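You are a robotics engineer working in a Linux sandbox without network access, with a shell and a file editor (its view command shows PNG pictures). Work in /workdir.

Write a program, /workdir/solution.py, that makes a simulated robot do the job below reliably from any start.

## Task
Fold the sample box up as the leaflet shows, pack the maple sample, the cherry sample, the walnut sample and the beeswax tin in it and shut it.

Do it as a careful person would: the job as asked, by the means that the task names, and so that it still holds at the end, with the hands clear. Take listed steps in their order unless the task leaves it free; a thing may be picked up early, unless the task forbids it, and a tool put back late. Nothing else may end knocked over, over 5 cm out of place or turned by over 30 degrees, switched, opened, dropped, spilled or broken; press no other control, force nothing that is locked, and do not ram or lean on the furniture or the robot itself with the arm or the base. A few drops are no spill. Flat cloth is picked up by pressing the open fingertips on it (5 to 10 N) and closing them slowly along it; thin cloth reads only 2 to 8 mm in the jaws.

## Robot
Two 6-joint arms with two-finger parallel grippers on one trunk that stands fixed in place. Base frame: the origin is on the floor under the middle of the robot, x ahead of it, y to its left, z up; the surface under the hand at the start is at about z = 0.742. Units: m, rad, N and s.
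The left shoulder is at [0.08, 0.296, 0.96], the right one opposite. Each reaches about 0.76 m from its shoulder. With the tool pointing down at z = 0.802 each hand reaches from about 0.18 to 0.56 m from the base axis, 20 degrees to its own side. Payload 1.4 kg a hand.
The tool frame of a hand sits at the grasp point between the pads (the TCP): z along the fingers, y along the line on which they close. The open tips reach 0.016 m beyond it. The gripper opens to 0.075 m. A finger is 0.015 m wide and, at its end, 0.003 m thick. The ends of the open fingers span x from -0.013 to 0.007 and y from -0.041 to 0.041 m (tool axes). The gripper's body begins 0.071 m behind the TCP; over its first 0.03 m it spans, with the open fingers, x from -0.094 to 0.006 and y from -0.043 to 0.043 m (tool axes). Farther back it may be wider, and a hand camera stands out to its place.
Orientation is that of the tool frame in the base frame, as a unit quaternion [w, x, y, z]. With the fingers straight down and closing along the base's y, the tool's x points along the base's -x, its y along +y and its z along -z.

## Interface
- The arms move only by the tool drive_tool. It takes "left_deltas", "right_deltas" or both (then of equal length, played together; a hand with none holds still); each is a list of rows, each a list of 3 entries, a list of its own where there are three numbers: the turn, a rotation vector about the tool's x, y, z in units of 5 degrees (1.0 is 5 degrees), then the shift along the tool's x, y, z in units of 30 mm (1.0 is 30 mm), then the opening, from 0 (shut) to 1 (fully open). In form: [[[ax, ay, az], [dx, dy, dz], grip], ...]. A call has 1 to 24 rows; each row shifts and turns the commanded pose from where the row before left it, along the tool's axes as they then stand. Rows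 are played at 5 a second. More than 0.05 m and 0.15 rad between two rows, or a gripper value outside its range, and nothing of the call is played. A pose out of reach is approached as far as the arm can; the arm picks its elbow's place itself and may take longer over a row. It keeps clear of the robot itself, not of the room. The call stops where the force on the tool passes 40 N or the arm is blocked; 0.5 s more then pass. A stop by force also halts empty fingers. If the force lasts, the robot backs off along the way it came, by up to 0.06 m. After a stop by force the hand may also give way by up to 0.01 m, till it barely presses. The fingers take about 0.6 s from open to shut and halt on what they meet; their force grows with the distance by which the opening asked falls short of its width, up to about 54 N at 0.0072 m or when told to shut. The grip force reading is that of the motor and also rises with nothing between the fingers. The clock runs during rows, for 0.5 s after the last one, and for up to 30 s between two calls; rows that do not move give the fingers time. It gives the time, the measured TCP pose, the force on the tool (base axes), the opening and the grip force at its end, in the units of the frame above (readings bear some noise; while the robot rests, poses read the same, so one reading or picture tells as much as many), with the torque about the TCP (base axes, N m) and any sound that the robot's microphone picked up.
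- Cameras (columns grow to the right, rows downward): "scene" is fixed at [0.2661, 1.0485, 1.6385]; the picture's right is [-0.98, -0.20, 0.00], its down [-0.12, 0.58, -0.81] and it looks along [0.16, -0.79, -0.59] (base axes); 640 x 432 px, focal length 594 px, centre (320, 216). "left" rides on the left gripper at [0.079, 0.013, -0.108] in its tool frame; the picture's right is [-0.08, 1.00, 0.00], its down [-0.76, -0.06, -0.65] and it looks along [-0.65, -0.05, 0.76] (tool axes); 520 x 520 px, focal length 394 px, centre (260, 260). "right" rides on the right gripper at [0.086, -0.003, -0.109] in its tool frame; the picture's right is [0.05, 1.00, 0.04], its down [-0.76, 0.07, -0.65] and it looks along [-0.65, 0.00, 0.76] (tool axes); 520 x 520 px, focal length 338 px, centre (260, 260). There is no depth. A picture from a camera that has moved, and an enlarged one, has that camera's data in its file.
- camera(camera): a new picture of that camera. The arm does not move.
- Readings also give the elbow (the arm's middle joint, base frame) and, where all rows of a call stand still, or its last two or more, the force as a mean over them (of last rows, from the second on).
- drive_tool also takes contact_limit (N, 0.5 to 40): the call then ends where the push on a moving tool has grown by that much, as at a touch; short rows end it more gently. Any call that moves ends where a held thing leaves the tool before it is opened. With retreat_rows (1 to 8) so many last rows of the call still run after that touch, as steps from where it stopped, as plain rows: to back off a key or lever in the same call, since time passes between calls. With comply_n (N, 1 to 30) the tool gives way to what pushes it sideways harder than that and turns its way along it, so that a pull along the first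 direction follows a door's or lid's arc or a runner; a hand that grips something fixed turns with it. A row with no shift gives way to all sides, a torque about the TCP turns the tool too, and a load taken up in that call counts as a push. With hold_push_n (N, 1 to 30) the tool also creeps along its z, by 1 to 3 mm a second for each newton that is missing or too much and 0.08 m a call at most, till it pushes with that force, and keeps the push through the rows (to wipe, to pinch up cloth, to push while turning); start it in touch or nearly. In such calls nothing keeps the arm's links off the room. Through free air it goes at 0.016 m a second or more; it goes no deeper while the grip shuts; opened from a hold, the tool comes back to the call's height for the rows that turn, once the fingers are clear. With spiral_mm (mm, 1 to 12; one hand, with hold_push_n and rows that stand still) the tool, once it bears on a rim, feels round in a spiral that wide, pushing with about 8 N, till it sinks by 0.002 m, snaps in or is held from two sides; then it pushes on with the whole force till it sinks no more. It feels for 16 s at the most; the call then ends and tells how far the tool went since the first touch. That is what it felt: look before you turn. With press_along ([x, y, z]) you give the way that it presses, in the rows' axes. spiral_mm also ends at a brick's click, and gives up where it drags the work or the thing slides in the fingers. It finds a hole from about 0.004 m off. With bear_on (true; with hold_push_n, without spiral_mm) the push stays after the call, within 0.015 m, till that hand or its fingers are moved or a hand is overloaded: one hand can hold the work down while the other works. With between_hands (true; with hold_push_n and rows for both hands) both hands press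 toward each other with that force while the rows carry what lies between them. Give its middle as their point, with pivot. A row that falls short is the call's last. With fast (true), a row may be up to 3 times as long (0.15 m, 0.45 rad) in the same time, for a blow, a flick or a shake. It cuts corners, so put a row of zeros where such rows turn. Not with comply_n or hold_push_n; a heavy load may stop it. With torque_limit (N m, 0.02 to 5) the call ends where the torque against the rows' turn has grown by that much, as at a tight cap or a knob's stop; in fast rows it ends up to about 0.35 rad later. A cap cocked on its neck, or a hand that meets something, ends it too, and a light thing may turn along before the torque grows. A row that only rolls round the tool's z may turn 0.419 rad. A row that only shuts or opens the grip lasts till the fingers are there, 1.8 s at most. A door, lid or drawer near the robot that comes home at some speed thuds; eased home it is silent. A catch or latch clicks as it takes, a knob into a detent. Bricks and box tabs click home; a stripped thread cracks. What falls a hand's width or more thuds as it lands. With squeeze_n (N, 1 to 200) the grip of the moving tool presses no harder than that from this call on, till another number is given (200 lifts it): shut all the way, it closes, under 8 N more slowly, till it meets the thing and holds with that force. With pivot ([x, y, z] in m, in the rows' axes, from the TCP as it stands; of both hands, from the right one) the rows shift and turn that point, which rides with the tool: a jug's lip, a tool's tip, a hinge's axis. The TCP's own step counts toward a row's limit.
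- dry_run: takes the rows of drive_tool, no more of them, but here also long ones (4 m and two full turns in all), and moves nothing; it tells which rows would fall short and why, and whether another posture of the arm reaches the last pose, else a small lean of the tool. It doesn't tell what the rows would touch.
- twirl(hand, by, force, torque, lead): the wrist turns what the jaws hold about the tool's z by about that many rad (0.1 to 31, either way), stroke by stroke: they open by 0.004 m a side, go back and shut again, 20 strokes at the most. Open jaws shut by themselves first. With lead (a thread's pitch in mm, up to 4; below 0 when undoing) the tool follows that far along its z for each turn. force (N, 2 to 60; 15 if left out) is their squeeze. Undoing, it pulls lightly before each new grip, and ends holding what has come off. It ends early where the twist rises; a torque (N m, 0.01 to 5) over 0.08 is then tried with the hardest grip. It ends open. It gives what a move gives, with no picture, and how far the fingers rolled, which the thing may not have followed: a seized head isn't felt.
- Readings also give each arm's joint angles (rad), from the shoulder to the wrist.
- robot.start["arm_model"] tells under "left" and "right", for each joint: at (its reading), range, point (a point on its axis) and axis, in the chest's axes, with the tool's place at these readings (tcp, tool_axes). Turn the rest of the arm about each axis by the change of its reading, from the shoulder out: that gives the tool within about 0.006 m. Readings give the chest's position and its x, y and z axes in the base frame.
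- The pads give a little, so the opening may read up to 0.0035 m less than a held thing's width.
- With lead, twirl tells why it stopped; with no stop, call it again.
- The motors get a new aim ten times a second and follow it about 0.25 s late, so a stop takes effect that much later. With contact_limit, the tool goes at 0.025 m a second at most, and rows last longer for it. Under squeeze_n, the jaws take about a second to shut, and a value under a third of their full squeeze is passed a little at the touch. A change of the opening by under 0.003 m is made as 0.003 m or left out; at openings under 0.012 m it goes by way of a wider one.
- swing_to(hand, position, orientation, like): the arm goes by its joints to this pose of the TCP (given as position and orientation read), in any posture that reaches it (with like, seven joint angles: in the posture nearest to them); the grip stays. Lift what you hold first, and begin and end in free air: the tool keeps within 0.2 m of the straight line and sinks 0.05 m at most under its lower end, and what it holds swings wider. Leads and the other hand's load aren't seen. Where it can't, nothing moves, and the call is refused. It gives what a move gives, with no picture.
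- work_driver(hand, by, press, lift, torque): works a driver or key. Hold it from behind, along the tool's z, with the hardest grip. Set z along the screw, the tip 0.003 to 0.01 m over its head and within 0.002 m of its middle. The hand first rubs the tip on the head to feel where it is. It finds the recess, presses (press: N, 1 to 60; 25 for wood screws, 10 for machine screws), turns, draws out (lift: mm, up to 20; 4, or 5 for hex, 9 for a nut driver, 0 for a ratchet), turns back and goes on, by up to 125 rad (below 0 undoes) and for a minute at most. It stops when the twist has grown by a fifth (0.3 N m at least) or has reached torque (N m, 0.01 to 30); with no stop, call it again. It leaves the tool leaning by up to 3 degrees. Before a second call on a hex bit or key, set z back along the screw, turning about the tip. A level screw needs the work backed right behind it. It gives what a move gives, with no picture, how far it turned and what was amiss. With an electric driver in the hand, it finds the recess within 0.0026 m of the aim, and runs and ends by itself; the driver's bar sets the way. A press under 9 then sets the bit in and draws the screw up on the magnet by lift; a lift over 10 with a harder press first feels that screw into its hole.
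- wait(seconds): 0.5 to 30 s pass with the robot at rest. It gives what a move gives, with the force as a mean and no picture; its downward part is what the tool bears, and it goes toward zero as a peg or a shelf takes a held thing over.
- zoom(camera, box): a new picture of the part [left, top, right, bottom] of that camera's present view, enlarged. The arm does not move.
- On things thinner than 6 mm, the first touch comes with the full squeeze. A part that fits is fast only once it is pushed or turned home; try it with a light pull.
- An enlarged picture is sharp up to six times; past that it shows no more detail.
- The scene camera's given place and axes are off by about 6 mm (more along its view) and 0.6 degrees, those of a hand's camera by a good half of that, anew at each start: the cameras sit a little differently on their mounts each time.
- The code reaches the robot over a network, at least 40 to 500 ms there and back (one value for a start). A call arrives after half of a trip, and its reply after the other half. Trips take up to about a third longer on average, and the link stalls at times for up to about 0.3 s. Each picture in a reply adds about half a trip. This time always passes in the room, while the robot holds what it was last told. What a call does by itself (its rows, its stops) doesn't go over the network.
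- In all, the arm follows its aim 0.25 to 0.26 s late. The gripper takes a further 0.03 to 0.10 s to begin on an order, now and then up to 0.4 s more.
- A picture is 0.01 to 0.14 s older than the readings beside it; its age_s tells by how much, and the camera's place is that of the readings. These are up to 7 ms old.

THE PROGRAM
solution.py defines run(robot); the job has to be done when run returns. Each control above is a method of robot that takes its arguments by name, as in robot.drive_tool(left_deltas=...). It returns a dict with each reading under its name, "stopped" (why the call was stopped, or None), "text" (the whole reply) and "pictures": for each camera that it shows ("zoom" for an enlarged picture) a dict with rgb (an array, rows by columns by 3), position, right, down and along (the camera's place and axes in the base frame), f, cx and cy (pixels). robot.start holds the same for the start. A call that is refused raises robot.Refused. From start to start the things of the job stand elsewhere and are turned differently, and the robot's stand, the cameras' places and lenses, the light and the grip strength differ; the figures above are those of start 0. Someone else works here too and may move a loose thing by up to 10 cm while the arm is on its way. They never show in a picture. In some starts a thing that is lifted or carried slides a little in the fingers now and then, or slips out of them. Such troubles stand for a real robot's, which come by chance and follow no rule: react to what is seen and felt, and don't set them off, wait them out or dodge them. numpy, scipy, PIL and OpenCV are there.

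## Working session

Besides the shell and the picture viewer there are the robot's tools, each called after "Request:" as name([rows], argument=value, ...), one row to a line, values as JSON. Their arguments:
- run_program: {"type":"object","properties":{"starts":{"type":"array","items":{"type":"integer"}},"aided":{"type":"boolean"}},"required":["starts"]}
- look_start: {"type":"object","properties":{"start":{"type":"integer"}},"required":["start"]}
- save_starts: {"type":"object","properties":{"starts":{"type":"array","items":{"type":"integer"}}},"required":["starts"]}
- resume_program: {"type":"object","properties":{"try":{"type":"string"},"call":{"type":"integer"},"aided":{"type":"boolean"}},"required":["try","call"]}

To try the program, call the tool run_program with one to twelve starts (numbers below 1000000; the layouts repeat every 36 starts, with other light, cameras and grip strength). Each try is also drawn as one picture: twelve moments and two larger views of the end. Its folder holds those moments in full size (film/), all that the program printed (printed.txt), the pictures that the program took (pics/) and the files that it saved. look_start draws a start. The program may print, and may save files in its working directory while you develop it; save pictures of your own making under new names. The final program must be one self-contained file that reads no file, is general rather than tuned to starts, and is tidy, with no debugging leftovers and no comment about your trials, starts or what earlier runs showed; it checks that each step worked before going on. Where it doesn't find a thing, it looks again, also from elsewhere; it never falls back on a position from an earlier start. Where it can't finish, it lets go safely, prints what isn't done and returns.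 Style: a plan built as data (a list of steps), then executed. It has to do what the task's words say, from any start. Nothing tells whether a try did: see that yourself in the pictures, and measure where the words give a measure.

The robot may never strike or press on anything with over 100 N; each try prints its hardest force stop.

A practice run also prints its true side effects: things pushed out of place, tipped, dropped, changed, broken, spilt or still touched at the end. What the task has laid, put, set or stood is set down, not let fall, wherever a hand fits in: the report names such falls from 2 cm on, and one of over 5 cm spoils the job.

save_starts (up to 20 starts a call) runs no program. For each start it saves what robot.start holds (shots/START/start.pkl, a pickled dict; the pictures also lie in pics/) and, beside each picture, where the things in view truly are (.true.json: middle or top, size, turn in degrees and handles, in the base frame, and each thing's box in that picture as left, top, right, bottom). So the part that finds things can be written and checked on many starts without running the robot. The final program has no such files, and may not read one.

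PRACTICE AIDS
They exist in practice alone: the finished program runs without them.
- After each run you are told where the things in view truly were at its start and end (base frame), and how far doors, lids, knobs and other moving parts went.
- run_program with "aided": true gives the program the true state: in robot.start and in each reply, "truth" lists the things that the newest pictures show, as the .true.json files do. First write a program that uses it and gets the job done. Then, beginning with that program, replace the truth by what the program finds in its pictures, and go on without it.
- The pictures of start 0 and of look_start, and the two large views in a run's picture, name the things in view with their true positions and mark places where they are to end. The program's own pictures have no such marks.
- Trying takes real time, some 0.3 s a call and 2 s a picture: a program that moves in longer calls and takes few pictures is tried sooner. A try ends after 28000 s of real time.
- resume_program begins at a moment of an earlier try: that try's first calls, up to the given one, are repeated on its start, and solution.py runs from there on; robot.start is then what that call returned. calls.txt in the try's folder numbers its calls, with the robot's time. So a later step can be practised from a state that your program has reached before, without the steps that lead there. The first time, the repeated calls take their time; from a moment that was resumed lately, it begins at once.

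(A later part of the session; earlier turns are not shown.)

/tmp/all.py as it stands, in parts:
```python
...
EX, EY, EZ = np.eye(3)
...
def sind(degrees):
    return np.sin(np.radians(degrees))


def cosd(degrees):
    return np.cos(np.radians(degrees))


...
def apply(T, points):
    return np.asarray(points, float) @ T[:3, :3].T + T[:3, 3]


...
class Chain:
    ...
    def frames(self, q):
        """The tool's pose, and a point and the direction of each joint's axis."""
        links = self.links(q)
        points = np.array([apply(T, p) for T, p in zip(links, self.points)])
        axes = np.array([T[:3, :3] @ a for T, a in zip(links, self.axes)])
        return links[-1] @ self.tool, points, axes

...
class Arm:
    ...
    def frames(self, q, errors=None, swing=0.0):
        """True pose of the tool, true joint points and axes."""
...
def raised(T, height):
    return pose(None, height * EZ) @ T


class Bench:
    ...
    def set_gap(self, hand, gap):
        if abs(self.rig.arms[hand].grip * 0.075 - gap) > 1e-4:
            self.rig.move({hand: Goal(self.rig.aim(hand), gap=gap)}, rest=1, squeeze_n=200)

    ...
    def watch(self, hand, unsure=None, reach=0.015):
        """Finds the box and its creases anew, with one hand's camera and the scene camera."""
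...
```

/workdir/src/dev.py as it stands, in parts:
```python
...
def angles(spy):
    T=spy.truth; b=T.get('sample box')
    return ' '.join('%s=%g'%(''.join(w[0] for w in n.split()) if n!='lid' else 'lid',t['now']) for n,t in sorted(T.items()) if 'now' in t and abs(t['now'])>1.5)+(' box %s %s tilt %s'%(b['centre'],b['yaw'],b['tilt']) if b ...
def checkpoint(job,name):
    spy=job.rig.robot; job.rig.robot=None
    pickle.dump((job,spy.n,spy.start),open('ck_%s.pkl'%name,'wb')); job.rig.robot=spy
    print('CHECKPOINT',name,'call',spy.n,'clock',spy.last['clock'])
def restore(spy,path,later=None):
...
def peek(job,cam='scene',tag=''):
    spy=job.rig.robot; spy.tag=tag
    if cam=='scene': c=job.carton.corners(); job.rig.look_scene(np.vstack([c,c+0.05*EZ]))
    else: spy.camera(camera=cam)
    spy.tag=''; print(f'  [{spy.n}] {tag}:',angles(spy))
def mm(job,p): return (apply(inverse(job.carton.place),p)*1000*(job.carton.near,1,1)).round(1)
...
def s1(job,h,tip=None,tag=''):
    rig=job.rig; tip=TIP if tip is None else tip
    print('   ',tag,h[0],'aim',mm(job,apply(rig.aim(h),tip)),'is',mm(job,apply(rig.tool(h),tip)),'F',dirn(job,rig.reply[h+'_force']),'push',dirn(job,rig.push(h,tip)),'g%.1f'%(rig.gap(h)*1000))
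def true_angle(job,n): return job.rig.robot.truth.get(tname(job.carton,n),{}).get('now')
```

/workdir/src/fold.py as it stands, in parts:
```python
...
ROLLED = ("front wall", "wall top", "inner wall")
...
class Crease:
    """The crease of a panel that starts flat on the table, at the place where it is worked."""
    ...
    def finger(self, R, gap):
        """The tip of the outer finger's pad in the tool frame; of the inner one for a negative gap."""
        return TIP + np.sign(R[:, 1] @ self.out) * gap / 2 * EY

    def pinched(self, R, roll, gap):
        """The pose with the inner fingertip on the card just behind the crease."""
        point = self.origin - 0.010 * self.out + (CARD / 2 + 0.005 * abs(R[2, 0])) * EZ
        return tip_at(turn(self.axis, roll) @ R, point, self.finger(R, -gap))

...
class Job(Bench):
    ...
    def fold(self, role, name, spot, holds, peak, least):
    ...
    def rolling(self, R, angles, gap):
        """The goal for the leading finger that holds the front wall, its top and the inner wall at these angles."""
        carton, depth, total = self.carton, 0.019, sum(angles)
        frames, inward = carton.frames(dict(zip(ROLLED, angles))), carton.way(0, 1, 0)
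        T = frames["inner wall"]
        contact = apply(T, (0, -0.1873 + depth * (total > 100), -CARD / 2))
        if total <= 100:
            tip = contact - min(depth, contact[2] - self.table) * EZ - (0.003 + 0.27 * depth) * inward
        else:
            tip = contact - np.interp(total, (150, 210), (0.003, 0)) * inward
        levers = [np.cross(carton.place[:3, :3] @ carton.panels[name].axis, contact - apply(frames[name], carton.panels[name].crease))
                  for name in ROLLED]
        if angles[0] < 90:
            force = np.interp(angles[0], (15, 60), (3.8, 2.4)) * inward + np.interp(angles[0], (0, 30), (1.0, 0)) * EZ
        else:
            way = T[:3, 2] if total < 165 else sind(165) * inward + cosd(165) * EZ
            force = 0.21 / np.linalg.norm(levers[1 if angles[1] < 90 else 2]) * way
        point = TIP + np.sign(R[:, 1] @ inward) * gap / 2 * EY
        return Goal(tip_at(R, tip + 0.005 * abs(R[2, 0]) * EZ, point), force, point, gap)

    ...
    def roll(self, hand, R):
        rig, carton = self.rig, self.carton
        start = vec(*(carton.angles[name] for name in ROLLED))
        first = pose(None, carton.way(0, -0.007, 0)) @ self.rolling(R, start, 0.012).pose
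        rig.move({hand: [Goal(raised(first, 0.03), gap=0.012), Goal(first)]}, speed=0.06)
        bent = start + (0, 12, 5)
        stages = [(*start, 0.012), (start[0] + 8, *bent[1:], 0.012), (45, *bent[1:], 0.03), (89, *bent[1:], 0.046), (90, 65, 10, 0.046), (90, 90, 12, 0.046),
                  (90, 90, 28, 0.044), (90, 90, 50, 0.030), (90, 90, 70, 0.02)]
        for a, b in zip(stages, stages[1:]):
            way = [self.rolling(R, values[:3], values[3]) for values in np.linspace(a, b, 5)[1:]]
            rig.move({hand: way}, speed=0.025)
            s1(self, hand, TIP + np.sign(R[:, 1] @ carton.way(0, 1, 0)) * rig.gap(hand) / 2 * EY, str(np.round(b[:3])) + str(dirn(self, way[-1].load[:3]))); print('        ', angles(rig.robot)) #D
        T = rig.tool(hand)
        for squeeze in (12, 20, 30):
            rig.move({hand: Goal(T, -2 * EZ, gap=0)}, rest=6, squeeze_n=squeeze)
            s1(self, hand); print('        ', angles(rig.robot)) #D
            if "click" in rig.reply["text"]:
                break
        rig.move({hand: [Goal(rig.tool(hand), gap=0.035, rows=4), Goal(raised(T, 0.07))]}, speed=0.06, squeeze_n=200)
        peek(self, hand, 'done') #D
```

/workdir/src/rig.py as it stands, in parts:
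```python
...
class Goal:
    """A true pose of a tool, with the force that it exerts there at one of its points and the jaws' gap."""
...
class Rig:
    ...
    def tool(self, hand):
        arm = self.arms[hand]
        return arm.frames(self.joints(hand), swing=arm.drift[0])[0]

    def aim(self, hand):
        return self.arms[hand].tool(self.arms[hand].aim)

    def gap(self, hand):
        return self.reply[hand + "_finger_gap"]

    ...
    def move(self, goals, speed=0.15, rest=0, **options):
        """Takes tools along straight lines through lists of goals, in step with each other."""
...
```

```bash
cd /workdir && ./out 70 230
```

```text
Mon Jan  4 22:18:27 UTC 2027
/workdir/runs/048_start12
   choose left cost 0 z [  3.5   0.  -99.9] q [ 19.   8. 133.  45.  88. 110.] min q3 104
   choose right cost 4 z [   0.    0. -100.] q [32. 50. 78. 52. 89.  0.] min q3 75
  [273] watch  fit 310/438 moved [-1.  1.] 0.0 err [5. 1. 0.] tilt 0
     l aim [ 84.6 -48.   26.1] is [ 82.9 -44.9  26.9] F [-2.5  0.8 -0.1] push [ 0.1 -0.2 -1. ] g4.8
       [-0.  -0.4  0.2] lbe=-39.8 rbe=-36 rfe=154.8 rs=91.7 box [0.398, 0.074, 0.736] -178.0 tilt 0
  [279] watch ns=90(91.6)[88/133] nfe=81(80.6)[25/51] fit 389/542 moved [-1. -2.] 0.2 err [ 5. -1.  0.] tilt 0
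CHECKPOINT nfe call 279 clock 692.3
   choose left cost 13 z [-34.2   0.  -94. ] q [ 11.  20. 121.  24.  94.  12.] min q3 100
   choose right cost 41 z [-16.6 -47.2 -86.6] q [ 30.  41. 108.   8.  70.  82.] min q3 106
  [285] watch  fit 266/366 moved [-1.  3.] -0.2 err [4. 2. 0.] tilt 0
    down l aim [   0.  -122.5    3.2] is [   7.7 -124.8   -0.4] F [ 1.4  2.  25.9] push [  0.4   0.2 -24.2] g73.5
     l aim [   0.3 -196.2   -0.7] is [   8.1 -198.6   -2. ] F [ 1.4  2.  25.9] push [ -0.2  -8.6 -23.9] g73.5
    sq l aim [   0.2 -189.2   -0.3] is [   8.3 -192.3   -1.5] F [ 1.   0.9 25.2] push [ -0.2  -7.9 -24.6] g65.3
     pry 42 [   4.2 -166.8   34.8] 0.0506 6.8
  [294] watch wt=10(5.9)[4/4] iw=3(7.6)[95/116] fit 259/335 moved [ 0. -1.] 0.1 err [4. 0. 0.] tilt 0
    down l aim [   0.  -122.5    3.2] is [   8.2 -124.4   -0.2] F [ 0.5  1.6 23.8] push [  0.4   0.2 -24.3] g73.3
     l aim [   0.2 -196.2   -0.7] is [   8.2 -198.2   -1.6] F [ 0.5  1.6 23.8] push [ -0.2  -8.6 -24.3] g73.3
    sq l aim [   0.2 -185.1   -0.1] is [   8.2 -188.1   -1.6] F [ 1.3 -1.2 24.2] push [ -0.2  -7.4 -24.6] g62.7
     pry 42 [   4.4 -165.6   33.6] 0.0484 7.4
  [302] watch wt=10(5.2)[4/4] iw=15(21.1)[82/128] fit 246/348 moved [ 0. -0.] -0.0 err [4. 0. 0.] tilt 0
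CHECKPOINT pried call 302 clock 770.0
    [ 8. 22. 20.][0.  3.8 0.7] l aim [  -0.  -178.5   28.3] is [   2.5 -170.    30.3] F [ 1.6 -2.8 -1.7] push [-1.   2.6 -1.4] g12.1
         fw=5.3 iw=36 lbe=-39.8 lfe=81.7 ls=84.2 rbe=-36 rfe=80.6 rs=91.3 wt=15.3 box [0.398, 0.074, 0.736] -178.0 tilt 0
    [45. 22. 20.][0.  2.9 0. ] l aim [  -0.  -132.6   72.9] is [   3.1 -124.7   72.5] F [ 0.6 -2.1 -2.1] push [-0.4  1.7  0.4] g30.1
         fw=37.2 iw=40 lbe=-39.8 lfe=81.7 ls=84.2 rbe=-36 rfe=82.3 rs=87.1 wt=18.8 box [0.399, 0.074, 0.736] -178.0 tilt 0
    [89. 22. 20.][0.  2.4 0. ] l aim [ -0.  -65.1  82. ] is [  2.  -57.   85.8] F [ 1.6 -1.6  1. ] push [-0.9  1.9 -1.6] g46.2
         fw=86.9 iw=34.4 lbe=-39.8 lfe=89.1 ls=84 rbe=-36 rfe=89.2 rs=85.4 wt=15.7 box [0.399, 0.074, 0.736] -178.0 tilt 0
    [90 65 10][ 0.   1.5 -5.7] l aim [ -0.  -49.9  64.6] is [  1.6 -43.   65.8] F [-1.1 -0.7  5.1] push [-0.8  1.2 -6.2] g46.2
         fw=90.6 iw=55.3 lbe=-39.8 lfe=91.6 ls=84 rbe=-36 rfe=91.1 rs=85.3 wt=24.8 box [0.399, 0.074, 0.736] -178.0 tilt 0
    [90 90 12][ 0.   1.9 -7. ] l aim [ -0.  -46.8  48.2] is [  2.4 -41.3  44.6] F [ 4.5 -2.5  5. ] push [ 0.3  1.  -4.3] g46.2
         fw=90.6 iw=85.6 lbe=-39.8 lfe=91.8 ls=84 rbe=-36 rfe=91.3 rs=85.3 wt=27.2 box [0.399, 0.074, 0.736] -178.0 tilt 0
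    [90 90 28][ 0.   1.9 -7. ] l aim [  0.  -48.8  40.5] is [  2.6 -40.1  37.8] F [0.5 0.2 4.4] push [ 0.1  0.4 -4.4] g43.3
         fw=90.5 iw=94.5 lbe=-39.8 lfe=91.7 ls=84 rbe=-36 rfe=91.1 rs=85.4 wt=26.3 box [0.399, 0.074, 0.736] -178.0 tilt 0
    [90 90 50][ 0.   1.9 -7. ] l aim [  0.  -54.8  31.6] is [  3.2 -50.4  32.3] F [ 0.9 -2.1  5.4] push [-0.6  1.9 -7.7] g30.1
         fw=90.5 iw=112.4 lbe=-39.8 lfe=91.1 ls=84.6 rbe=-36 rfe=91 rs=85.3 wt=24.4 box [0.399, 0.074, 0.736] -178.0 tilt 0
    [90 90 70][ 0.   1.9 -7. ] l aim [ -0.  -62.7  26.2] is [  3.2 -58.3  31.6] F [ 1.1 -1.2  9.8] push [ -1.6   2.3 -11.4] g21.1
         fw=90.5 iw=118.6 lbe=-39.8 lfe=90.7 ls=85.9 rbe=-36 rfe=90.6 rs=86.1 wt=30.9 box [0.399, 0.074, 0.736] -178.0 tilt 0
     l aim [  3.3 -68.9  31.6] is [  2.9 -71.2  32. ] F [ 0.5 -3.8 -0.5] push [ 0.1  0.7 -2.4] g18.7
         fw=90.5 iw=124.6 lbe=-39.8 lfe=90 ls=86.7 rbe=-36 rfe=90 rs=86.7 wt=30.1 box [0.399, 0.074, 0.736] -178.0 tilt 0
     l aim [  3.3 -68.9  31.6] is [  3.1 -73.2  31.4] F [-1.5 -2.7  0.3] push [-0.1  1.2 -2.7] g14.5
         fw=90.5 iw=124.3 lbe=-39.8 lfe=89.9 ls=87.1 rbe=-36 rfe=89.9 rs=87.1 wt=39.2 box [0.398, 0.074, 0.736] -178.0 tilt 0
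     l aim [  3.3 -68.9  31.6] is [  3.1 -75.4  31.4] F [-5.1 -0.1 -1.3] push [-0.1  1.4 -2.7] g9.7
         fw=90.6 iw=123.5 lbe=-39.8 lfe=90 ls=87.5 rbe=-36 rfe=90 rs=87.5 wt=52.4 box [0.398, 0.074, 0.736] -178.0 tilt 0
  [316] done: fw=52 iw=73.3 lbe=-39.8 lfe=85.5 ls=87.6 rbe=-36 rfe=85.4 rs=87.5 wt=24.7 box [0.398, 0.074, 0.736] -178.0 tilt 0
CHECKPOINT rolled call 316 clock 806.3
```

```bash
cd /workdir && cut -c1-200 runs/044_start12/printed.txt | head -n -1 | tail -36
```

```text
    [89. 35.  5.][-0.   2.4  0. ] l aim [  0.  -65.4  81. ] is [  0.9 -59.8  83.7] F [ 5.8 -5.4  0.6] push [-0.2  1.9 -0.4] g44.4
         fw=84.6 iw=27.8 lfe=88.7 ls=73.1 rfe=88.1 rs=77 wt=24.5 box [0.396, 0.074, 0.736] -177.0 tilt 0
    [90 65 10][-0.   1.5 -5.7] l aim [  0.  -50.8  63.7] is [  0.2 -45.5  70. ] F [ 0.6 -1.4  7.8] push [-0.4  1.6 -8.1] g44.4
         fw=91.5 iw=46.1 lfe=101.4 ls=75 rfe=95.2 rs=77.7 wt=23.5 box [0.396, 0.074, 0.736] -177.0 tilt 0
    [90 90 12][-0.   1.9 -7. ] l aim [  0.  -47.7  47.3] is [  0.6 -43.2  63.8] F [-0.2 -3.4 14.3] push [ -1.    3.1 -14.7] g44.4
         fw=91.5 iw=56.1 lfe=102.9 ls=76.4 rfe=95.2 rs=78.4 wt=23.6 box [0.396, 0.074, 0.736] -177.0 tilt 0
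    [90 90 28][-0.   1.9 -7. ] l aim [ -0.  -48.3  39.7] is [  0.5 -42.9  58.9] F [ 2.4 -3.5 14.8] push [ -1.2   3.3 -16.1] g44.4
         fw=91.4 iw=63.3 lfe=103.7 ls=78.1 rfe=95.2 rs=78.9 wt=24 box [0.396, 0.074, 0.736] -177.0 tilt 0
    [90 90 50][-0.   1.9 -7. ] l aim [ -0.  -53.8  30.8] is [  0.2 -46.2  56.5] F [ 3.1 -3.7 19.6] push [ -1.7   3.4 -19.6] g32.1
         fw=91.4 iw=66.9 lfe=104.1 ls=79.5 rfe=95.4 rs=79.4 wt=24.5 box [0.396, 0.074, 0.736] -177.0 tilt 0
    [90 90 70][-0.   1.9 -7. ] l aim [ -0.  -62.1  25.3] is [ -0.5 -54.7  56.2] F [ 1.5 -1.9 22.7] push [ -2.2   3.9 -23. ] g22.2
         fw=91.4 iw=66 lfe=104.5 ls=80.3 rfe=96 rs=79.9 wt=27 box [0.396, 0.074, 0.736] -177.0 tilt 0
     l aim [ -0.5 -65.8  56. ] is [ -1.2 -63.6  60.3] F [-0.7  0.2  3.1] push [-0.5  0.3 -4.4] g0.0
         fw=86.2 iw=60.1 lfe=88.7 ls=79.7 rfe=88.7 rs=80 wt=28.9 box [0.396, 0.074, 0.736] -177.0 tilt 0
     l aim [ -0.5 -65.8  56. ] is [ -1.2 -63.6  60.3] F [ 0.3 -0.7  4.1] push [-0.5  0.3 -4.4] g0.0
         fw=86.2 iw=60.1 lfe=88.7 ls=79.7 rfe=88.7 rs=80 wt=28.9 box [0.396, 0.074, 0.736] -177.0 tilt 0
     l aim [ -0.5 -65.8  56. ] is [ -1.2 -63.6  60.3] F [-0.  -0.4  3.9] push [-0.5  0.3 -4.4] g0.0
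         fw=86.2 iw=60.1 lfe=88.7 ls=79.6 rfe=88.7 rs=80 wt=28.9 box [0.396, 0.074, 0.736] -177.0 tilt 0
  [264] done: fw=51.8 iw=35.6 lfe=78.9 ls=79 rfe=81 rs=80 wt=14.7 box [0.396, 0.074, 0.736] -177.0 tilt 0
CHECKPOINT rolled call 264 clock 672.5
   choose right cost 5 z [ -0.  -17.4 -98.5] q [ 31.  11. 130.  34.  81. -61.] min q3 83
   choose left cost 59 z [-13.9  62.8 -76.6] q [33. 56. 80. 16. 63. 40.] min q3 79
  [272] watch fw=0(51.8)[0/24] ns=76(80.0)[28/55] fs=74(79.0)[36/51] ffe=75(78.9)[3/40] fit 142/364 moved [1. 0.] 0.3 err [ 5. -0.  0.] tilt 0
Traceback (most recent call last):
  File "solution.py", line 1509, in run
    try: main(spy)
         ~~~~^^^^^
  File "solution.py", line 1544, in main
    job.fold('lid','near wing',(0,235),[(0,160),(-40,160),(-70,150)],177,70); checkpoint(job,'nw')
    ~~~~~~~~^^^^^^^^^^^^^^^^^^^^^^^^^^^^^^^^^^^^^^^^^^^^^^^^^^^^^^^^^^^^^^^^
  File "solution.py", line 1357, in fold
    self.watch(hand, reach=0.006)
    ~~~~~~~~~~^^^^^^^^^^^^^^^^^^^
  File "solution.py", line 1095, in watch
    raise Failure("the box isn't seen where it should be")
sol.Failure: the box isn't seen where it should be
```

```bash
cd /workdir && tail -9 runs/048_start12/calls.txt; cat > exp/a5.py <<'E'
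def main(spy):
    job=restore(spy,'048/pried','048:313'); c=job.carton; rig=job.rig; hand='left'
    T=rig.aim(hand); s1(job,hand)
    for f in (6,12,18,24,30):
        rig.move({hand: Goal(T, -f * EZ, gap=0)}, rest=3, squeeze_n=20)
        s1(job, hand); print('        ', angles(spy))
    rig.move({hand: [Goal(rig.tool(hand), gap=0.035, rows=4), Goal(raised(T, 0.07))]}, speed=0.06, squeeze_n=200)
    peek(job, hand, 'done')
E
./mk a5
```

```text
308 789.3 s drive_tool
309 791.0 s drive_tool
310 793.2 s drive_tool
311 795.5 s drive_tool
312 798.0 s drive_tool
313 800.9 s drive_tool
314 803.3 s drive_tool
315 806.3 s drive_tool
316 806.7 s camera
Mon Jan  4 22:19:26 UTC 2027
```

Request:
resume_program(try="048_start12", call=313, aided=true)

```text
start 12: the program ran to its end; ended at 816 s after 7 calls; force stops 0; side effects: sample box is still touched; picture: runs/049_start12/film.png
truly, at the start (base frame, m): sample box middle [0.47, 0.077, 0.736], turned -169.0 degrees; maple sample middle [0.347, 0.424, 0.743], turned 20.0 degrees; sample box inside top [0.47, 0.075, 0.737], turned -169.0 degrees; cherry sample middle [0.718, 0.369, 0.743], turned -112.0 degrees; walnut sample middle [0.46, 0.465, 0.743], turned 63.0 degrees; beeswax tin middle [0.41, -0.308, 0.743], turned -160.0 degrees; sample box right front ear middle [0.33, 0.159, 0.736], turned to -0.0 degrees (shut 90.0, open 0.0); sample box right back ear middle [0.37, -0.051, 0.736], turned to 0.0 degrees (shut 90.0, open 0.0); sample box right side middle [0.35, 0.054, 0.736], turned to 0.0 degrees (shut 90.0, open 0.0); sample box inner wall middle [0.439, 0.238, 0.736], turned to -0.0 degrees (shut 90.0, open 0.0); sample box wall top middle [0.444, 0.21, 0.736], turned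 to -0.0 degrees (shut 90.0, open 0.0); sample box front wall middle [0.45, 0.182, 0.736], turned to -0.0 degrees (shut 90.0, open 0.0); sample box right lid wing middle [0.4, -0.153, 0.736], turned to 0.0 degrees (shut 90.0, open 0.0); sample box back wall middle [0.49, -0.029, 0.736], turned to -0.0 degrees (shut 90.0, open 0.0); sample box lid middle [0.509, -0.129, 0.736], turned to 0.0 degrees (shut 90.0, open 0.0); sample box left front ear middle [0.57, 0.205, 0.736], turned to -0.0 degrees (shut 90.0, open 0.0)
truly, at the end (base frame, m): sample box middle [0.399, 0.074, 0.736], turned -178.0 degrees; maple sample middle [0.347, 0.424, 0.743], turned 20.0 degrees; sample box inside top [0.399, 0.072, 0.737], turned -178.0 degrees; cherry sample middle [0.718, 0.369, 0.743], turned -112.0 degrees; walnut sample middle [0.46, 0.465, 0.743], turned 63.0 degrees; beeswax tin middle [0.41, -0.308, 0.743], turned -160.0 degrees; sample box back wall middle [0.403, -0.033, 0.736], turned to 0.0 degrees (shut 90.0, open 0.0); sample box inner wall middle [0.395, 0.164, 0.792], turned to 73.2 degrees (shut 90.0, open 0.0); sample box wall top middle [0.394, 0.187, 0.78], turned to 32.8 degrees (shut 90.0, open 0.0); sample box front wall middle [0.395, 0.171, 0.756], turned to 52.1 degrees (shut 90.0, open 0.0); sample box right front ear middle [0.327, 0.151, 0.762], turned to 85.7 degrees (shut 90.0, open 0.0); sample box right side middle [0.301, 0.07, 0.761], turned to 87.9 degrees (shut 90.0, open 0.0); sample box right back ear middle [0.288, -0.032, 0.761], turned to -36.0 degrees (shut 90.0, open 0.0); sample box left front ear middle [0.464, 0.157, 0.762], turned to 85.7 degrees (shut 90.0, open 0.0); sample box left side middle [0.496, 0.077, 0.761], turned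 to 87.9 degrees (shut 90.0, open 0.0); sample box left back ear middle [0.518, -0.022, 0.761], turned to -39.8 degrees (shut 90.0, open 0.0)
truly, parts that move: sample box right front ear turns from 90 (shut) to 0 (open) degrees: -0 at the start, -36 to 154.8 on the way, 85.7 at the end; sample box right back ear turns from 90 (shut) to 0 (open) degrees: 0 at the start, -36 to 0 on the way, -36 at the end; sample box right side turns from 90 (shut) to 0 (open) degrees: 0 at the start, 0 to 92.4 on the way, 87.9 at the end; sample box inner wall turns from 90 (shut) to 0 (open) degrees: -0 at the start, -0 to 124.6 on the way, 73.2 at the end; sample box wall top turns from 90 (shut) to 0 (open) degrees: -0 at the start, -0 to 60.2 on the way, 32.8 at the end; sample box front wall turns from 90 (shut) to 0 (open) degrees: -0 at the start, -0.1 to 90.6 on the way, 52.1 at the end; sample box right lid wing turns from 90 (shut) to 0 (open) degrees: 0 at the start, 0 to 0.2 on the way, 0.2 at the end; sample box back wall turns from 90 (shut) to 0 (open) degrees: -0 at the start, -0.6 to 0.2 on the way, 0 at the end
be=-39.8 lfe=85.7 ls=87.9 rbe=-36 rfe=85.7 rs=87.9 wt=32.8 box [0.399, 0.074, 0.736] -178.0 tilt 0
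```

```bash
cd /workdir && ./out 70 230
```

```text
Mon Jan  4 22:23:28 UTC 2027
/workdir/runs/049_start12
     l aim [  3.3 -68.9  31.6] is [  3.7 -71.9  31.4] F [-1.5 -2.7  0.3] push [ 0.1  1.  -1.7] g14.5
     l aim [  3.3 -68.9  31.6] is [  3.7 -73.3  31. ] F [-1.5 -1.2  4.3] push [-0.2  1.1 -6.3] g12.1
         fw=90.5 iw=123.6 lbe=-39.8 lfe=89.9 ls=87.3 rbe=-36 rfe=89.9 rs=87.3 wt=46 box [0.398, 0.074, 0.736] -178.0 tilt 0
     l aim [  3.3 -68.9  31.6] is [  4.4 -74.7  30.1] F [-1.5 -2.3  7.9] push [ -0.1   1.  -11.8] g9.9
         fw=90.5 iw=122.6 lbe=-39.8 lfe=90 ls=87.5 rbe=-36 rfe=90 rs=87.5 wt=53.1 box [0.398, 0.074, 0.736] -178.0 tilt 0
     l aim [  3.3 -68.9  31.6] is [  4.5 -75.8  29.1] F [-1.8 -1.7 13.4] push [  0.1   0.9 -17.1] g8.8
         fw=90.5 iw=121 lbe=-39.8 lfe=90 ls=87.7 rbe=-36 rfe=90 rs=87.7 wt=58.1 box [0.398, 0.074, 0.736] -178.0 tilt 0
     l aim [  3.3 -68.9  31.6] is [  5.3 -76.4  28.6] F [-1.9 -1.8 20.1] push [  0.1   0.7 -22.8] g8.8
         fw=90.5 iw=119.7 lbe=-39.8 lfe=90 ls=87.8 rbe=-36 rfe=90 rs=87.8 wt=59.8 box [0.398, 0.074, 0.736] -178.0 tilt 0
     l aim [  3.3 -68.9  31.6] is [  7.8 -78.2  24.9] F [-0.  -0.9 22.9] push [  0.6   0.3 -26.8] g8.8
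         fw=90.5 iw=119.3 lbe=-39.8 lfe=90 ls=87.9 rbe=-36 rfe=90 rs=87.9 wt=60.2 box [0.398, 0.074, 0.736] -178.0 tilt 0
  [320] done: fw=52.1 iw=73.2 lbe=-39.8 lfe=85.7 ls=87.9 rbe=-36 rfe=85.7 rs=87.9 wt=32.8 box [0.399, 0.074, 0.736] -178.0 tilt 0
```

```bash
cd /workdir && python3 - <<'E'
p='src/fold.py'; s=open(p).read()
s=s.replace('''        carton, depth, total = self.carton, 0.019, sum(angles)
''','''        carton, depth, total = self.carton, np.interp(angles[0], (45, 70), (0.019, 0.034)), sum(angles)
''')
s=s.replace('''            way = T[:3, 2] if total < 165 else sind(165) * inward + cosd(165) * EZ
            force = 0.21 / np.linalg.norm(levers[1 if angles[1] < 90 else 2]) * way
''','''            slope = np.interp(total, (110, 200, 260), (100, 175, 215))
            force = 11 * (sind(slope) * inward + cosd(slope) * EZ)
''')
s=s.replace('''        levers = [np.cross(carton.place[:3, :3] @ carton.panels[name].axis, contact - apply(frames[name], carton.panels[name].crease))
                  for name in ROLLED]
''','')
s=s.replace('''(89, *bent[1:], 0.046), (90, 65, 10, 0.046), (90, 90, 12, 0.046),
                  (90, 90, 28, 0.044), (90, 90, 50, 0.030), (90, 90, 70, 0.02)]''','''(70, *bent[1:], 0.036), (89, *bent[1:], 0.036), (90, 40, 25, 0.036), (90, 65, 28, 0.036), (90, 92, 30, 0.036),
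                  (90, 92, 55, 0.030), (90, 92, 80, 0.02)]''')
s=s.replace('''Goal(T, -2 * EZ, gap=0)''','''Goal(raised(T, -0.004), -8 * EZ, gap=0)''')
open(p,'w').write(s)
E
cat > exp/a5.py <<'E'
def main(spy):
    job=restore(spy,'048/pried'); job.roll('left',job.R); checkpoint(job,'rolled')
E
./mk a5
```

```text
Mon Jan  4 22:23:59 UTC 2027
```

Request:
resume_program(try="048_start12", call=302, aided=true)

```text
start 12: the program ran to its end; ended at 807 s after 15 calls; force stops 0; side effects: sample box is still touched; picture: runs/050_start12/film.png
truly, at the start (base frame, m): sample box middle [0.47, 0.077, 0.736], turned -169.0 degrees; maple sample middle [0.347, 0.424, 0.743], turned 20.0 degrees; sample box inside top [0.47, 0.075, 0.737], turned -169.0 degrees; cherry sample middle [0.718, 0.369, 0.743], turned -112.0 degrees; walnut sample middle [0.46, 0.465, 0.743], turned 63.0 degrees; beeswax tin middle [0.41, -0.308, 0.743], turned -160.0 degrees; sample box right front ear middle [0.33, 0.159, 0.736], turned to -0.0 degrees (shut 90.0, open 0.0); sample box right back ear middle [0.37, -0.051, 0.736], turned to 0.0 degrees (shut 90.0, open 0.0); sample box right side middle [0.35, 0.054, 0.736], turned to 0.0 degrees (shut 90.0, open 0.0); sample box inner wall middle [0.439, 0.238, 0.736], turned to -0.0 degrees (shut 90.0, open 0.0); sample box wall top middle [0.444, 0.21, 0.736], turned to -0.0 degrees (shut 90.0, open 0.0); sample box front wall middle [0.45, 0.182, 0.736], turned to -0.0 degrees (shut 90.0, open 0.0); sample box right lid wing middle [0.4, -0.153, 0.736], turned to 0.0 degrees (shut 90.0, open 0.0); sample box back wall middle [0.49, -0.029, 0.736], turned to -0.0 degrees (shut 90.0, open 0.0);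 sample box lid middle [0.509, -0.129, 0.736], turned to 0.0 degrees (shut 90.0, open 0.0); sample box left front ear middle [0.57, 0.205, 0.736], turned to -0.0 degrees (shut 90.0, open 0.0)
truly, at the end (base frame, m): sample box middle [0.399, 0.074, 0.736], turned -178.0 degrees; maple sample middle [0.347, 0.424, 0.743], turned 20.0 degrees; sample box inside top [0.399, 0.072, 0.737], turned -178.0 degrees; cherry sample middle [0.718, 0.369, 0.743], turned -112.0 degrees; walnut sample middle [0.46, 0.465, 0.743], turned 63.0 degrees; beeswax tin middle [0.41, -0.308, 0.743], turned -160.0 degrees; sample box back wall middle [0.403, -0.033, 0.736], turned to 0.0 degrees (shut 90.0, open 0.0); sample box inner wall middle [0.395, 0.166, 0.794], turned to 74.5 degrees (shut 90.0, open 0.0); sample box wall top middle [0.394, 0.188, 0.779], turned to 25.9 degrees (shut 90.0, open 0.0); sample box front wall middle [0.395, 0.172, 0.756], turned to 51.9 degrees (shut 90.0, open 0.0); sample box right front ear middle [0.328, 0.151, 0.762], turned to 86.5 degrees (shut 90.0, open 0.0); sample box right side middle [0.302, 0.07, 0.761], turned to 88.9 degrees (shut 90.0, open 0.0); sample box right back ear middle [0.289, -0.031, 0.761], turned to -36.0 degrees (shut 90.0, open 0.0); sample box left front ear middle [0.463, 0.157, 0.762], turned to 86.5 degrees (shut 90.0, open 0.0); sample box left side middle [0.495, 0.078, 0.761], turned to 88.9 degrees (shut 90.0, open 0.0); sample box left back ear middle [0.517, -0.022, 0.761], turned to -39.8 degrees (shut 90.0, open 0.0)
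truly, parts that move: sample box right front ear turns from 90 (shut) to 0 (open) degrees: -0 at the start, -36 to 154.8 on the way, 86.5 at the end; sample box right back ear turns from 90 (shut) to 0 (open) degrees: 0 at the start, -36 to 0 on the way, -36 at the end; sample box right side turns from 90 (shut) to 0 (open) degrees: 0 at the start, 0 to 92.4 on the way, 88.9 at the end; sample box inner wall turns from 90 (shut) to 0 (open) degrees: -0 at the start, -0 to 129.9 on the way, 74.5 at the end; sample box wall top turns from 90 (shut) to 0 (open) degrees: -0 at the start, -0 to 55.6 on the way, 25.9 at the end; sample box front wall turns from 90 (shut) to 0 (open) degrees: -0 at the start, -0.1 to 90.6 on the way, 51.9 at the end; sample box right lid wing turns from 90 (shut) to 0 (open) degrees: 0 at the start, 0 to 0.2 on the way, 0.2 at the end; sample box back wall turns from 90 (shut) to 0 (open) degrees: -0 at the start, -0.6 to -0 on the way, 0 at the end
6.5 rs=88.9 wt=25.9 box [0.399, 0.074, 0.736] -178.0 tilt 0
CHECKPOINT rolled call 317 clock 806.6
```

```bash
cd /workdir && ./out 70 230 | sed 's/box \[.*//; s/[lr]be=[-0-9.]* //g'
```

```text
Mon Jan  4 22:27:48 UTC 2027
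/workdir/runs/050_start12
    [ 8. 22. 20.][0.  3.8 0.7] l aim [  -0.  -178.5   28.3] is [   2.2 -170.9   29.8] F [ 0.2 -2.1 -0.9] push [-0.8  2.8 -0.8] g12.1
         fw=4.6 iw=35.7 lfe=81.7 ls=84.2 rfe=80.6 rs=91.4 wt=15.1 
    [45. 22. 20.][0.  2.9 0. ] l aim [   0.  -133.4   72.9] is [   2.8 -125.6   72.9] F [-0.6 -2.5 -1. ] push [-0.4  1.7  0.3] g28.6
         fw=36.4 iw=40.1 lfe=81.7 ls=84.2 rfe=82.2 rs=87.2 wt=18.8 
    [70. 22. 20.][0.  2.4 0. ] l aim [ -0.  -97.5  70. ] is [  2.9 -98.4  75.4] F [ 1.5 -4.1  3.5] push [-1.3  3.6 -4.3] g37.0
         fw=47.5 iw=53.8 lfe=81.7 ls=84.1 rfe=83.5 rs=86.2 wt=24.1 
    [89. 22. 20.][0.  2.4 0. ] l aim [ -0.  -74.5  70.7] is [  2.8 -68.4  76.4] F [ 2.1 -2.7  2.1] push [-1.2  2.4 -3.3] g37.0
         fw=70.8 iw=54.3 lfe=86.5 ls=84 rfe=86.9 rs=85.3 wt=23.3 
    [90 40 25][ 0.   7.4 -8.1] l aim [  0.  -67.4  65.3] is [  3.5 -40.5  65.1] F [-1.5 -0.7  2.1] push [-0.2  3.  -4.4] g37.0
         fw=90.6 iw=56.4 lfe=91.8 ls=84 rfe=91.5 rs=85.3 wt=25.8 
    [90 65 28][  0.    3.6 -10.4] l aim [ -0.  -61.8  56.4] is [  2.8 -42.9  57.5] F [ 3.1 -2.3  6.7] push [-0.6  1.1 -8.9] g37.6
         fw=90.6 iw=66.1 lfe=91.8 ls=84 rfe=91.2 rs=85.3 wt=26.3 
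    [90 92 30][ -0.   -0.6 -11. ] l aim [ -0.  -61.3  46.4] is [  3.1 -56.2  39.2] F [ 0.6 -0.3  4.7] push [ 1.  -1.6 -5.8] g37.4
         fw=85.1 iw=101.1 lfe=89.1 ls=86.7 rfe=89.1 rs=86.7 wt=28.3 
    [90 92 55][ -0.   -3.7 -10.4] l aim [  0.  -66.   41.7] is [  3.8 -61.9  32.5] F [-1.4  4.   2.9] push [ 1.4 -4.8 -3.8] g29.5
         fw=88.2 iw=118 lfe=89.4 ls=87.8 rfe=89.4 rs=87.7 wt=25.8 
    [90 92 80][-0.  -6.3 -9. ] l aim [ -0.  -70.6  39. ] is [  4.2 -68.7  28.3] F [-0.9  6.2  1.8] push [ 1.4 -7.  -1.8] g21.1
         fw=90.3 iw=129.9 lfe=89.7 ls=88.3 rfe=89.7 rs=88.3 wt=27.1 
     l aim [  4.4 -79.2  24.4] is [  4.  -73.9  27.9] F [ 1.6 -0.5  9. ] push [ -0.7  -0.3 -10.1] g16.3
         fw=90.5 iw=128.7 lfe=89.9 ls=88.5 rfe=89.9 rs=88.5 wt=32.2 
     l aim [  4.4 -79.2  24.4] is [  4.3 -75.3  26.1] F [ 2.2 -2.2  6.2] push [-0.3 -0.  -9. ] g13.0
         fw=90.5 iw=126.6 lfe=89.9 ls=88.7 rfe=89.9 rs=88.7 wt=41.8 
     l aim [  4.4 -79.2  24.4] is [  4.3 -77.3  24.2] F [-0.6 -0.5  6. ] push [ 0.1  0.  -7.8] g8.4
         fw=90.6 iw=123.1 lfe=90 ls=88.9 rfe=90 rs=88.9 wt=55.6 
  [317] done: fw=51.9 iw=74.5 lfe=86.5 ls=88.9 rfe=86.5 rs=88.9 wt=25.9 
CHECKPOINT rolled call 317 clock 806.6
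```

```bash
cd /workdir && cat > exp/a5.py <<'E'
def main(spy):
    job=restore(spy,'048/pried','048:285'); c=job.carton; rig=job.rig; hand='left'; R=job.R
    c.angles.update({'wall top':0,'inner wall':0})
    crease=Crease(c,'wall top',(0,0)); wide=crease.length+.019
    def A(): return [true_angle(job,n) for n in ROLLED]
    job.set_gap(hand,wide)
    def goal(roll, gap, force, rows=1):
        return Goal(crease.pinched(R, roll, gap), -force * EZ, crease.finger(R, -gap), rows=rows)
    rig.move({hand: [Goal(raised(goal(-3, wide, 0).pose, height)) for height in (0.02, -0.003)] + [goal(-3, wide, 26)]}, speed=0.05)
    rig.arms[hand].grip = 0.0
    rig.move({hand: goal(-3, wide - 0.008, 26, rows=9)}, squeeze_n=7.9)
    rig.move({hand: goal(-3, rig.gap(hand), 26, rows=4)}, squeeze_n=11)
    for roll in (0,5,10,15,20,25,30,35,42):
        rig.move({hand: goal(roll, rig.gap(hand), 26, rows=3)})
        print(roll,A(),'gap %.1f'%(rig.gap(hand)*1000),rig.reply[hand+'_gripper_force'],mm(job, apply(rig.tool(hand), crease.finger(R, -rig.gap(hand)))),mm(job, apply(rig.tool(hand), crease.finger(R, rig.gap(hand)))))
    for roll in (35,28,20,12,5,0,0,0):
        rig.move({hand: goal(roll, rig.gap(hand), 26, rows=5)})
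        print(roll,A(),'gap %.1f'%(rig.gap(hand)*1000),rig.reply[hand+'_gripper_force'],mm(job, apply(rig.tool(hand), crease.finger(R, -rig.gap(hand)))),mm(job, apply(rig.tool(hand), crease.finger(R, rig.gap(hand)))))
    for sq in (15,22,30,40,200):
        rig.move({hand: goal(0, rig.gap(hand), 26, rows=7)},squeeze_n=sq)
        print(sq,A(),'gap %.1f'%(rig.gap(hand)*1000),rig.reply[hand+'_gripper_force'],mm(job, apply(rig.tool(hand), crease.finger(R, -rig.gap(hand)))),mm(job, apply(rig.tool(hand), crease.finger(R, rig.gap(hand)))))
    peek(job, hand, 'done')
E
./mk a5
```

```text
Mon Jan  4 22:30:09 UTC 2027
```

Request:
resume_program(try="048_start12", call=285, aided=true)

```text
start 12: the program ran to its end; ended at 774 s after 26 calls; force stops 1, the hardest at 58 N; side effects: sample box is still touched; sample box inner is still touched; picture: runs/051_start12/film.png
truly, at the start (base frame, m): sample box middle [0.47, 0.077, 0.736], turned -169.0 degrees; maple sample middle [0.347, 0.424, 0.743], turned 20.0 degrees; sample box inside top [0.47, 0.075, 0.737], turned -169.0 degrees; cherry sample middle [0.718, 0.369, 0.743], turned -112.0 degrees; walnut sample middle [0.46, 0.465, 0.743], turned 63.0 degrees; beeswax tin middle [0.41, -0.308, 0.743], turned -160.0 degrees; sample box right front ear middle [0.33, 0.159, 0.736], turned to -0.0 degrees (shut 90.0, open 0.0); sample box right back ear middle [0.37, -0.051, 0.736], turned to 0.0 degrees (shut 90.0, open 0.0); sample box right side middle [0.35, 0.054, 0.736], turned to 0.0 degrees (shut 90.0, open 0.0); sample box inner wall middle [0.439, 0.238, 0.736], turned to -0.0 degrees (shut 90.0, open 0.0); sample box wall top middle [0.444, 0.21, 0.736], turned to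 -0.0 degrees (shut 90.0, open 0.0); sample box front wall middle [0.45, 0.182, 0.736], turned to -0.0 degrees (shut 90.0, open 0.0); sample box right lid wing middle [0.4, -0.153, 0.736], turned to 0.0 degrees (shut 90.0, open 0.0); sample box back wall middle [0.49, -0.029, 0.736], turned to -0.0 degrees (shut 90.0, open 0.0); sample box lid middle [0.509, -0.129, 0.736], turned to 0.0 degrees (shut 90.0, open 0.0); sample box left front ear middle [0.57, 0.205, 0.736], turned to -0.0 degrees (shut 90.0, open 0.0)
truly, at the end (base frame, m): sample box middle [0.4, 0.079, 0.736], turned -179.0 degrees; maple sample middle [0.347, 0.424, 0.743], turned 20.0 degrees; sample box inside top [0.4, 0.077, 0.738], turned -179.0 degrees; cherry sample middle [0.718, 0.369, 0.743], turned -112.0 degrees; walnut sample middle [0.46, 0.465, 0.743], turned 63.0 degrees; beeswax tin middle [0.41, -0.308, 0.743], turned -160.0 degrees; sample box inner wall middle [0.396, 0.244, 0.738], turned to 4.4 degrees (shut 90.0, open 0.0); sample box wall top middle [0.396, 0.215, 0.736], turned to 0.5 degrees (shut 90.0, open 0.0); sample box back wall middle [0.402, -0.028, 0.736], turned to 0.1 degrees (shut 90.0, open 0.0); sample box front wall middle [0.397, 0.186, 0.736], turned to -0.7 degrees (shut 90.0, open 0.0); sample box right front ear middle [0.331, 0.16, 0.761], turned to 80.6 degrees (shut 90.0, open 0.0); sample box left front ear middle [0.468, 0.163, 0.765], turned to 81.6 degrees (shut 90.0, open 0.0); sample box right back ear middle [0.289, -0.025, 0.762], turned to -36.0 degrees (shut 90.0, open 0.0); sample box right side middle [0.304, 0.077, 0.762], turned to 91.6 degrees (shut 90.0, open 0.0); sample box left side middle [0.499, 0.081, 0.762], turned to 84.2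 degrees (shut 90.0, open 0.0); sample box left back ear middle [0.519, -0.018, 0.759], turned to -39.8 degrees (shut 90.0, open 0.0)
truly, parts that move: sample box right front ear turns from 90 (shut) to 0 (open) degrees: -0 at the start, -36 to 154.8 on the way, 80.6 at the end; sample box right back ear turns from 90 (shut) to 0 (open) degrees: 0 at the start, -36 to 0 on the way, -36 at the end; sample box right side turns from 90 (shut) to 0 (open) degrees: 0 at the start, 0 to 92.4 on the way, 91.6 at the end; sample box inner wall turns from 90 (shut) to 0 (open) degrees: -0 at the start, -0.3 to 32 on the way, 4.4 at the end; sample box wall top turns from 90 (shut) to 0 (open) degrees: -0 at the start, -0.7 to 21.8 on the way, 0.5 at the end; sample box front wall turns from 90 (shut) to 0 (open) degrees: -0 at the start, -0.7 to 0.1 on the way, -0.7 at the end; sample box right lid wing turns from 90 (shut) to 0 (open) degrees: 0 at the start, 0 to 0.2 on the way, 0.2 at the end; sample box back wall turns from 90 (shut) to 0 (open) degrees: -0 at the start, -0.6 to 0.1 on the way, 0.1 at the end
7, in play
    raise Halt("an arm was stopped on its way")
sol.Halt: an arm was stopped on its way
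```

```bash
cd /workdir && ./out 70 230 | sed 's/box \[.*//; s/[lr]be=[-0-9.]* //g'
```

```text
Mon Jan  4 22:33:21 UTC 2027
/workdir/runs/051_start12
0 [-0.1, 2.0, 1.7] gap 63.8 13.1 [   6.  -125.     0.7] [   6.1 -188.8    2.2]
5 [-0.1, 4.9, 4.7] gap 63.6 11.8 [   6.4 -125.    -0.1] [   6.5 -188.3    6.7]
10 [-0.1, 8.3, 7.9] gap 63.1 9.9 [   5.4 -123.7    1. ] [   5.4 -185.7   13. ]
15 [-0.1, 11.2, 10.7] gap 62.7 7.8 [   4.4 -122.6    2.2] [   4.3 -183.1   18.5]
20 [-0.1, 13.9, 13.7] gap 60.3 9.6 [   4.1 -124.     2.2] [   4.2 -180.6   22.9]
25 [-0.1, 18.6, 14.9] gap 59.8 7.2 [   4.  -123.1    2.3] [   4.1 -177.3   27.6]
30 [-0.1, 21.8, 15.2] gap 54.1 6.8 [   4.7 -128.4    2. ] [   4.5 -174.9   29.8]
35 [-0.1, 18.2, 24.2] gap 50.6 11.9 [   4.4 -130.7    1.8] [   4.3 -171.2   32.2]
42 [-0.1, 18.2, 32.0] gap 50.4 10.0 [   4.4 -129.6    0.7] [   4.4 -166.    35.6]
35 [-0.1, 13.4, 30.1] gap 50.4 10.7 [   4.8 -130.     1.8] [   4.5 -169.9   32.5]
28 [-0.1, 10.1, 26.2] gap 50.6 11.3 [   5.4 -131.     1.9] [   5.  -174.4   28. ]
20 [-0.1, 6.7, 21.7] gap 50.8 12.5 [   6.3 -132.8    1.7] [   5.8 -179.3   22.2]
12 [-0.1, 3.1, 17.1] gap 51.0 13.4 [   7.  -134.4    1.3] [   6.6 -183.3   15.7]
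5 [-0.1, 1.1, 11.9] gap 51.3 14.2 [   7.1 -134.9    1. ] [   6.8 -185.4    9.7]
0 [-0.0, 0.2, 7.0] gap 50.8 13.0 [   8.3 -136.1   -0.3] [   8.2 -186.7    3.8]
0 [-0.0, 0.2, 7.0] gap 50.8 13.0 [   7.6 -136.1    0.6] [   7.6 -186.8    4.7]
0 [-0.0, 0.2, 7.0] gap 50.8 12.4 [   7.6 -136.1    0.6] [   7.6 -186.8    4.7]
15 [-0.0, 0.2, 7.0] gap 50.8 12.4 [   7.6 -136.1    0.6] [   7.6 -186.8    4.7]
22 [-0.0, -0.7, 7.8] gap 43.8 18.6 [   7.3 -142.3    0.9] [   7.6 -185.9    4.6]
30 [-0.0, -0.6, 9.6] gap 35.9 25.9 [   7.  -150.2    1.7] [   7.7 -185.9    5.5]
40 [-0.0, -0.6, 10.7] gap 31.9 30.8 [   5.8 -153.5    2. ] [   6.5 -185.2    5.8]
   [311] stopped in row 2 (left hand): the force on the tool passed its limit at 58 N (the readings are from after the stop); the commanded pose is now the measured one
Traceback (most recent call last):
  File "solution.py", line 1510, in run
    try: main(spy)
         ~~~~^^^^^
  File "solution.py", line 1561, in main
    rig.move({hand: goal(0, rig.gap(hand), 26, rows=7)},squeeze_n=sq)
    ~~~~~~~~^^^^^^^^^^^^^^^^^^^^^^^^^^^^^^^^^^^^^^^^^^^^^^^^^^^^^^^^^
  File "solution.py", line 535, in move
    self.play({hand: path[1:] + [path[-1]] * rest for hand, path in paths.items()}, **options)
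    ~~~~~~~~~^^^^^^^^^^^^^^^^^^^^^^^^^^^^^^^^^^^^^^^^^^^^^^^^^^^^^^^^^^^^^^^^^^^^^^^^^^^^^^^^^
  File "solution.py", line 507, in play
    raise Halt("an arm was stopped on its way")
sol.Halt: an arm was stopped on its way
```

```bash
cd /workdir && cat > exp/a5.py <<'E'
def main(spy):
    job=restore(spy,'048/pried','048:285'); c=job.carton; rig=job.rig; hand='left'; R=job.R
    c.angles.update({'wall top':0,'inner wall':0})
    crease=Crease(c,'wall top',(0,0)); wide=crease.length+.019
    def A(): return [true_angle(job,n) for n in ROLLED]
    def P(t): print(t,A(),'gap %.1f'%(rig.gap(hand)*1000),rig.reply[hand+'_gripper_force'],mm(job, apply(rig.tool(hand), crease.finger(R, -rig.gap(hand)))),mm(job, apply(rig.tool(hand), crease.finger(R, rig.gap(hand)))))
    job.set_gap(hand,wide)
    def goal(roll, gap, force, rows=1):
        return Goal(crease.pinched(R, roll, gap), -force * EZ-crease.out*max(0,roll)/10, crease.finger(R, -gap), rows=rows)
    rig.move({hand: [Goal(raised(goal(-3, wide, 0).pose, height)) for height in (0.02, -0.003)] + [goal(-3, wide, 26)]}, speed=0.05)
    rig.arms[hand].grip = 0.0
    rig.move({hand: goal(-3, wide - 0.008, 26, rows=9)}, squeeze_n=7.9); P('slow')
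    rig.arms[hand].grip = (rig.gap(hand)-0.0027)/0.075
    rig.move({hand: goal(-3, rig.gap(hand), 26, rows=3)}, squeeze_n=200); P('pos')
    for roll in (5,10,15,20,25,30,35,42):
        rig.move({hand: goal(roll, rig.gap(hand), 26, rows=3)}); P(roll)
    for roll in (35,28,20):
        rig.move({hand: goal(roll, rig.gap(hand), 26, rows=3)}); P(roll)
    rig.move({hand: Goal(rig.aim(hand), -5 * EZ, crease.finger(R, -wide), gap=wide)}, squeeze_n=200)
    rig.move({hand: [Goal(raised(rig.aim(hand), 0.003)), Goal(raised(crease.pinched(R, 0, wide), 0.065), rows=3)]}, rest=1); P('end')
    c.angles['inner wall']=3
    job.watch(hand, {"wall top": (0, 40)}, reach=0.006); checkpoint(job,'pried')
    job.roll(hand,R); checkpoint(job,'rolled')
E
python3 - <<'E'
p='src/fold.py'; s=open(p).read()
s=s.replace('np.interp(angles[0], (45, 70), (0.019, 0.034))','0.019')
s=s.replace('force = 11 * (','force = 6 * (')
s=s.replace('''(70, *bent[1:], 0.036), (89, *bent[1:], 0.036), (90, 40, 25, 0.036), (90, 65, 28, 0.036), (90, 92, 30, 0.036),
                  (90, 92, 55, 0.030), (90, 92, 80, 0.02)]''','''(89, *bent[1:], 0.046), (90, 65, 10, 0.046), (90, 90, 12, 0.046),
                  (90, 90, 28, 0.044), (90, 90, 50, 0.030), (90, 90, 70, 0.02)]''')
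open(p,'w').write(s)
E
./mk a5
```

```text
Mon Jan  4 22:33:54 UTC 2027
```

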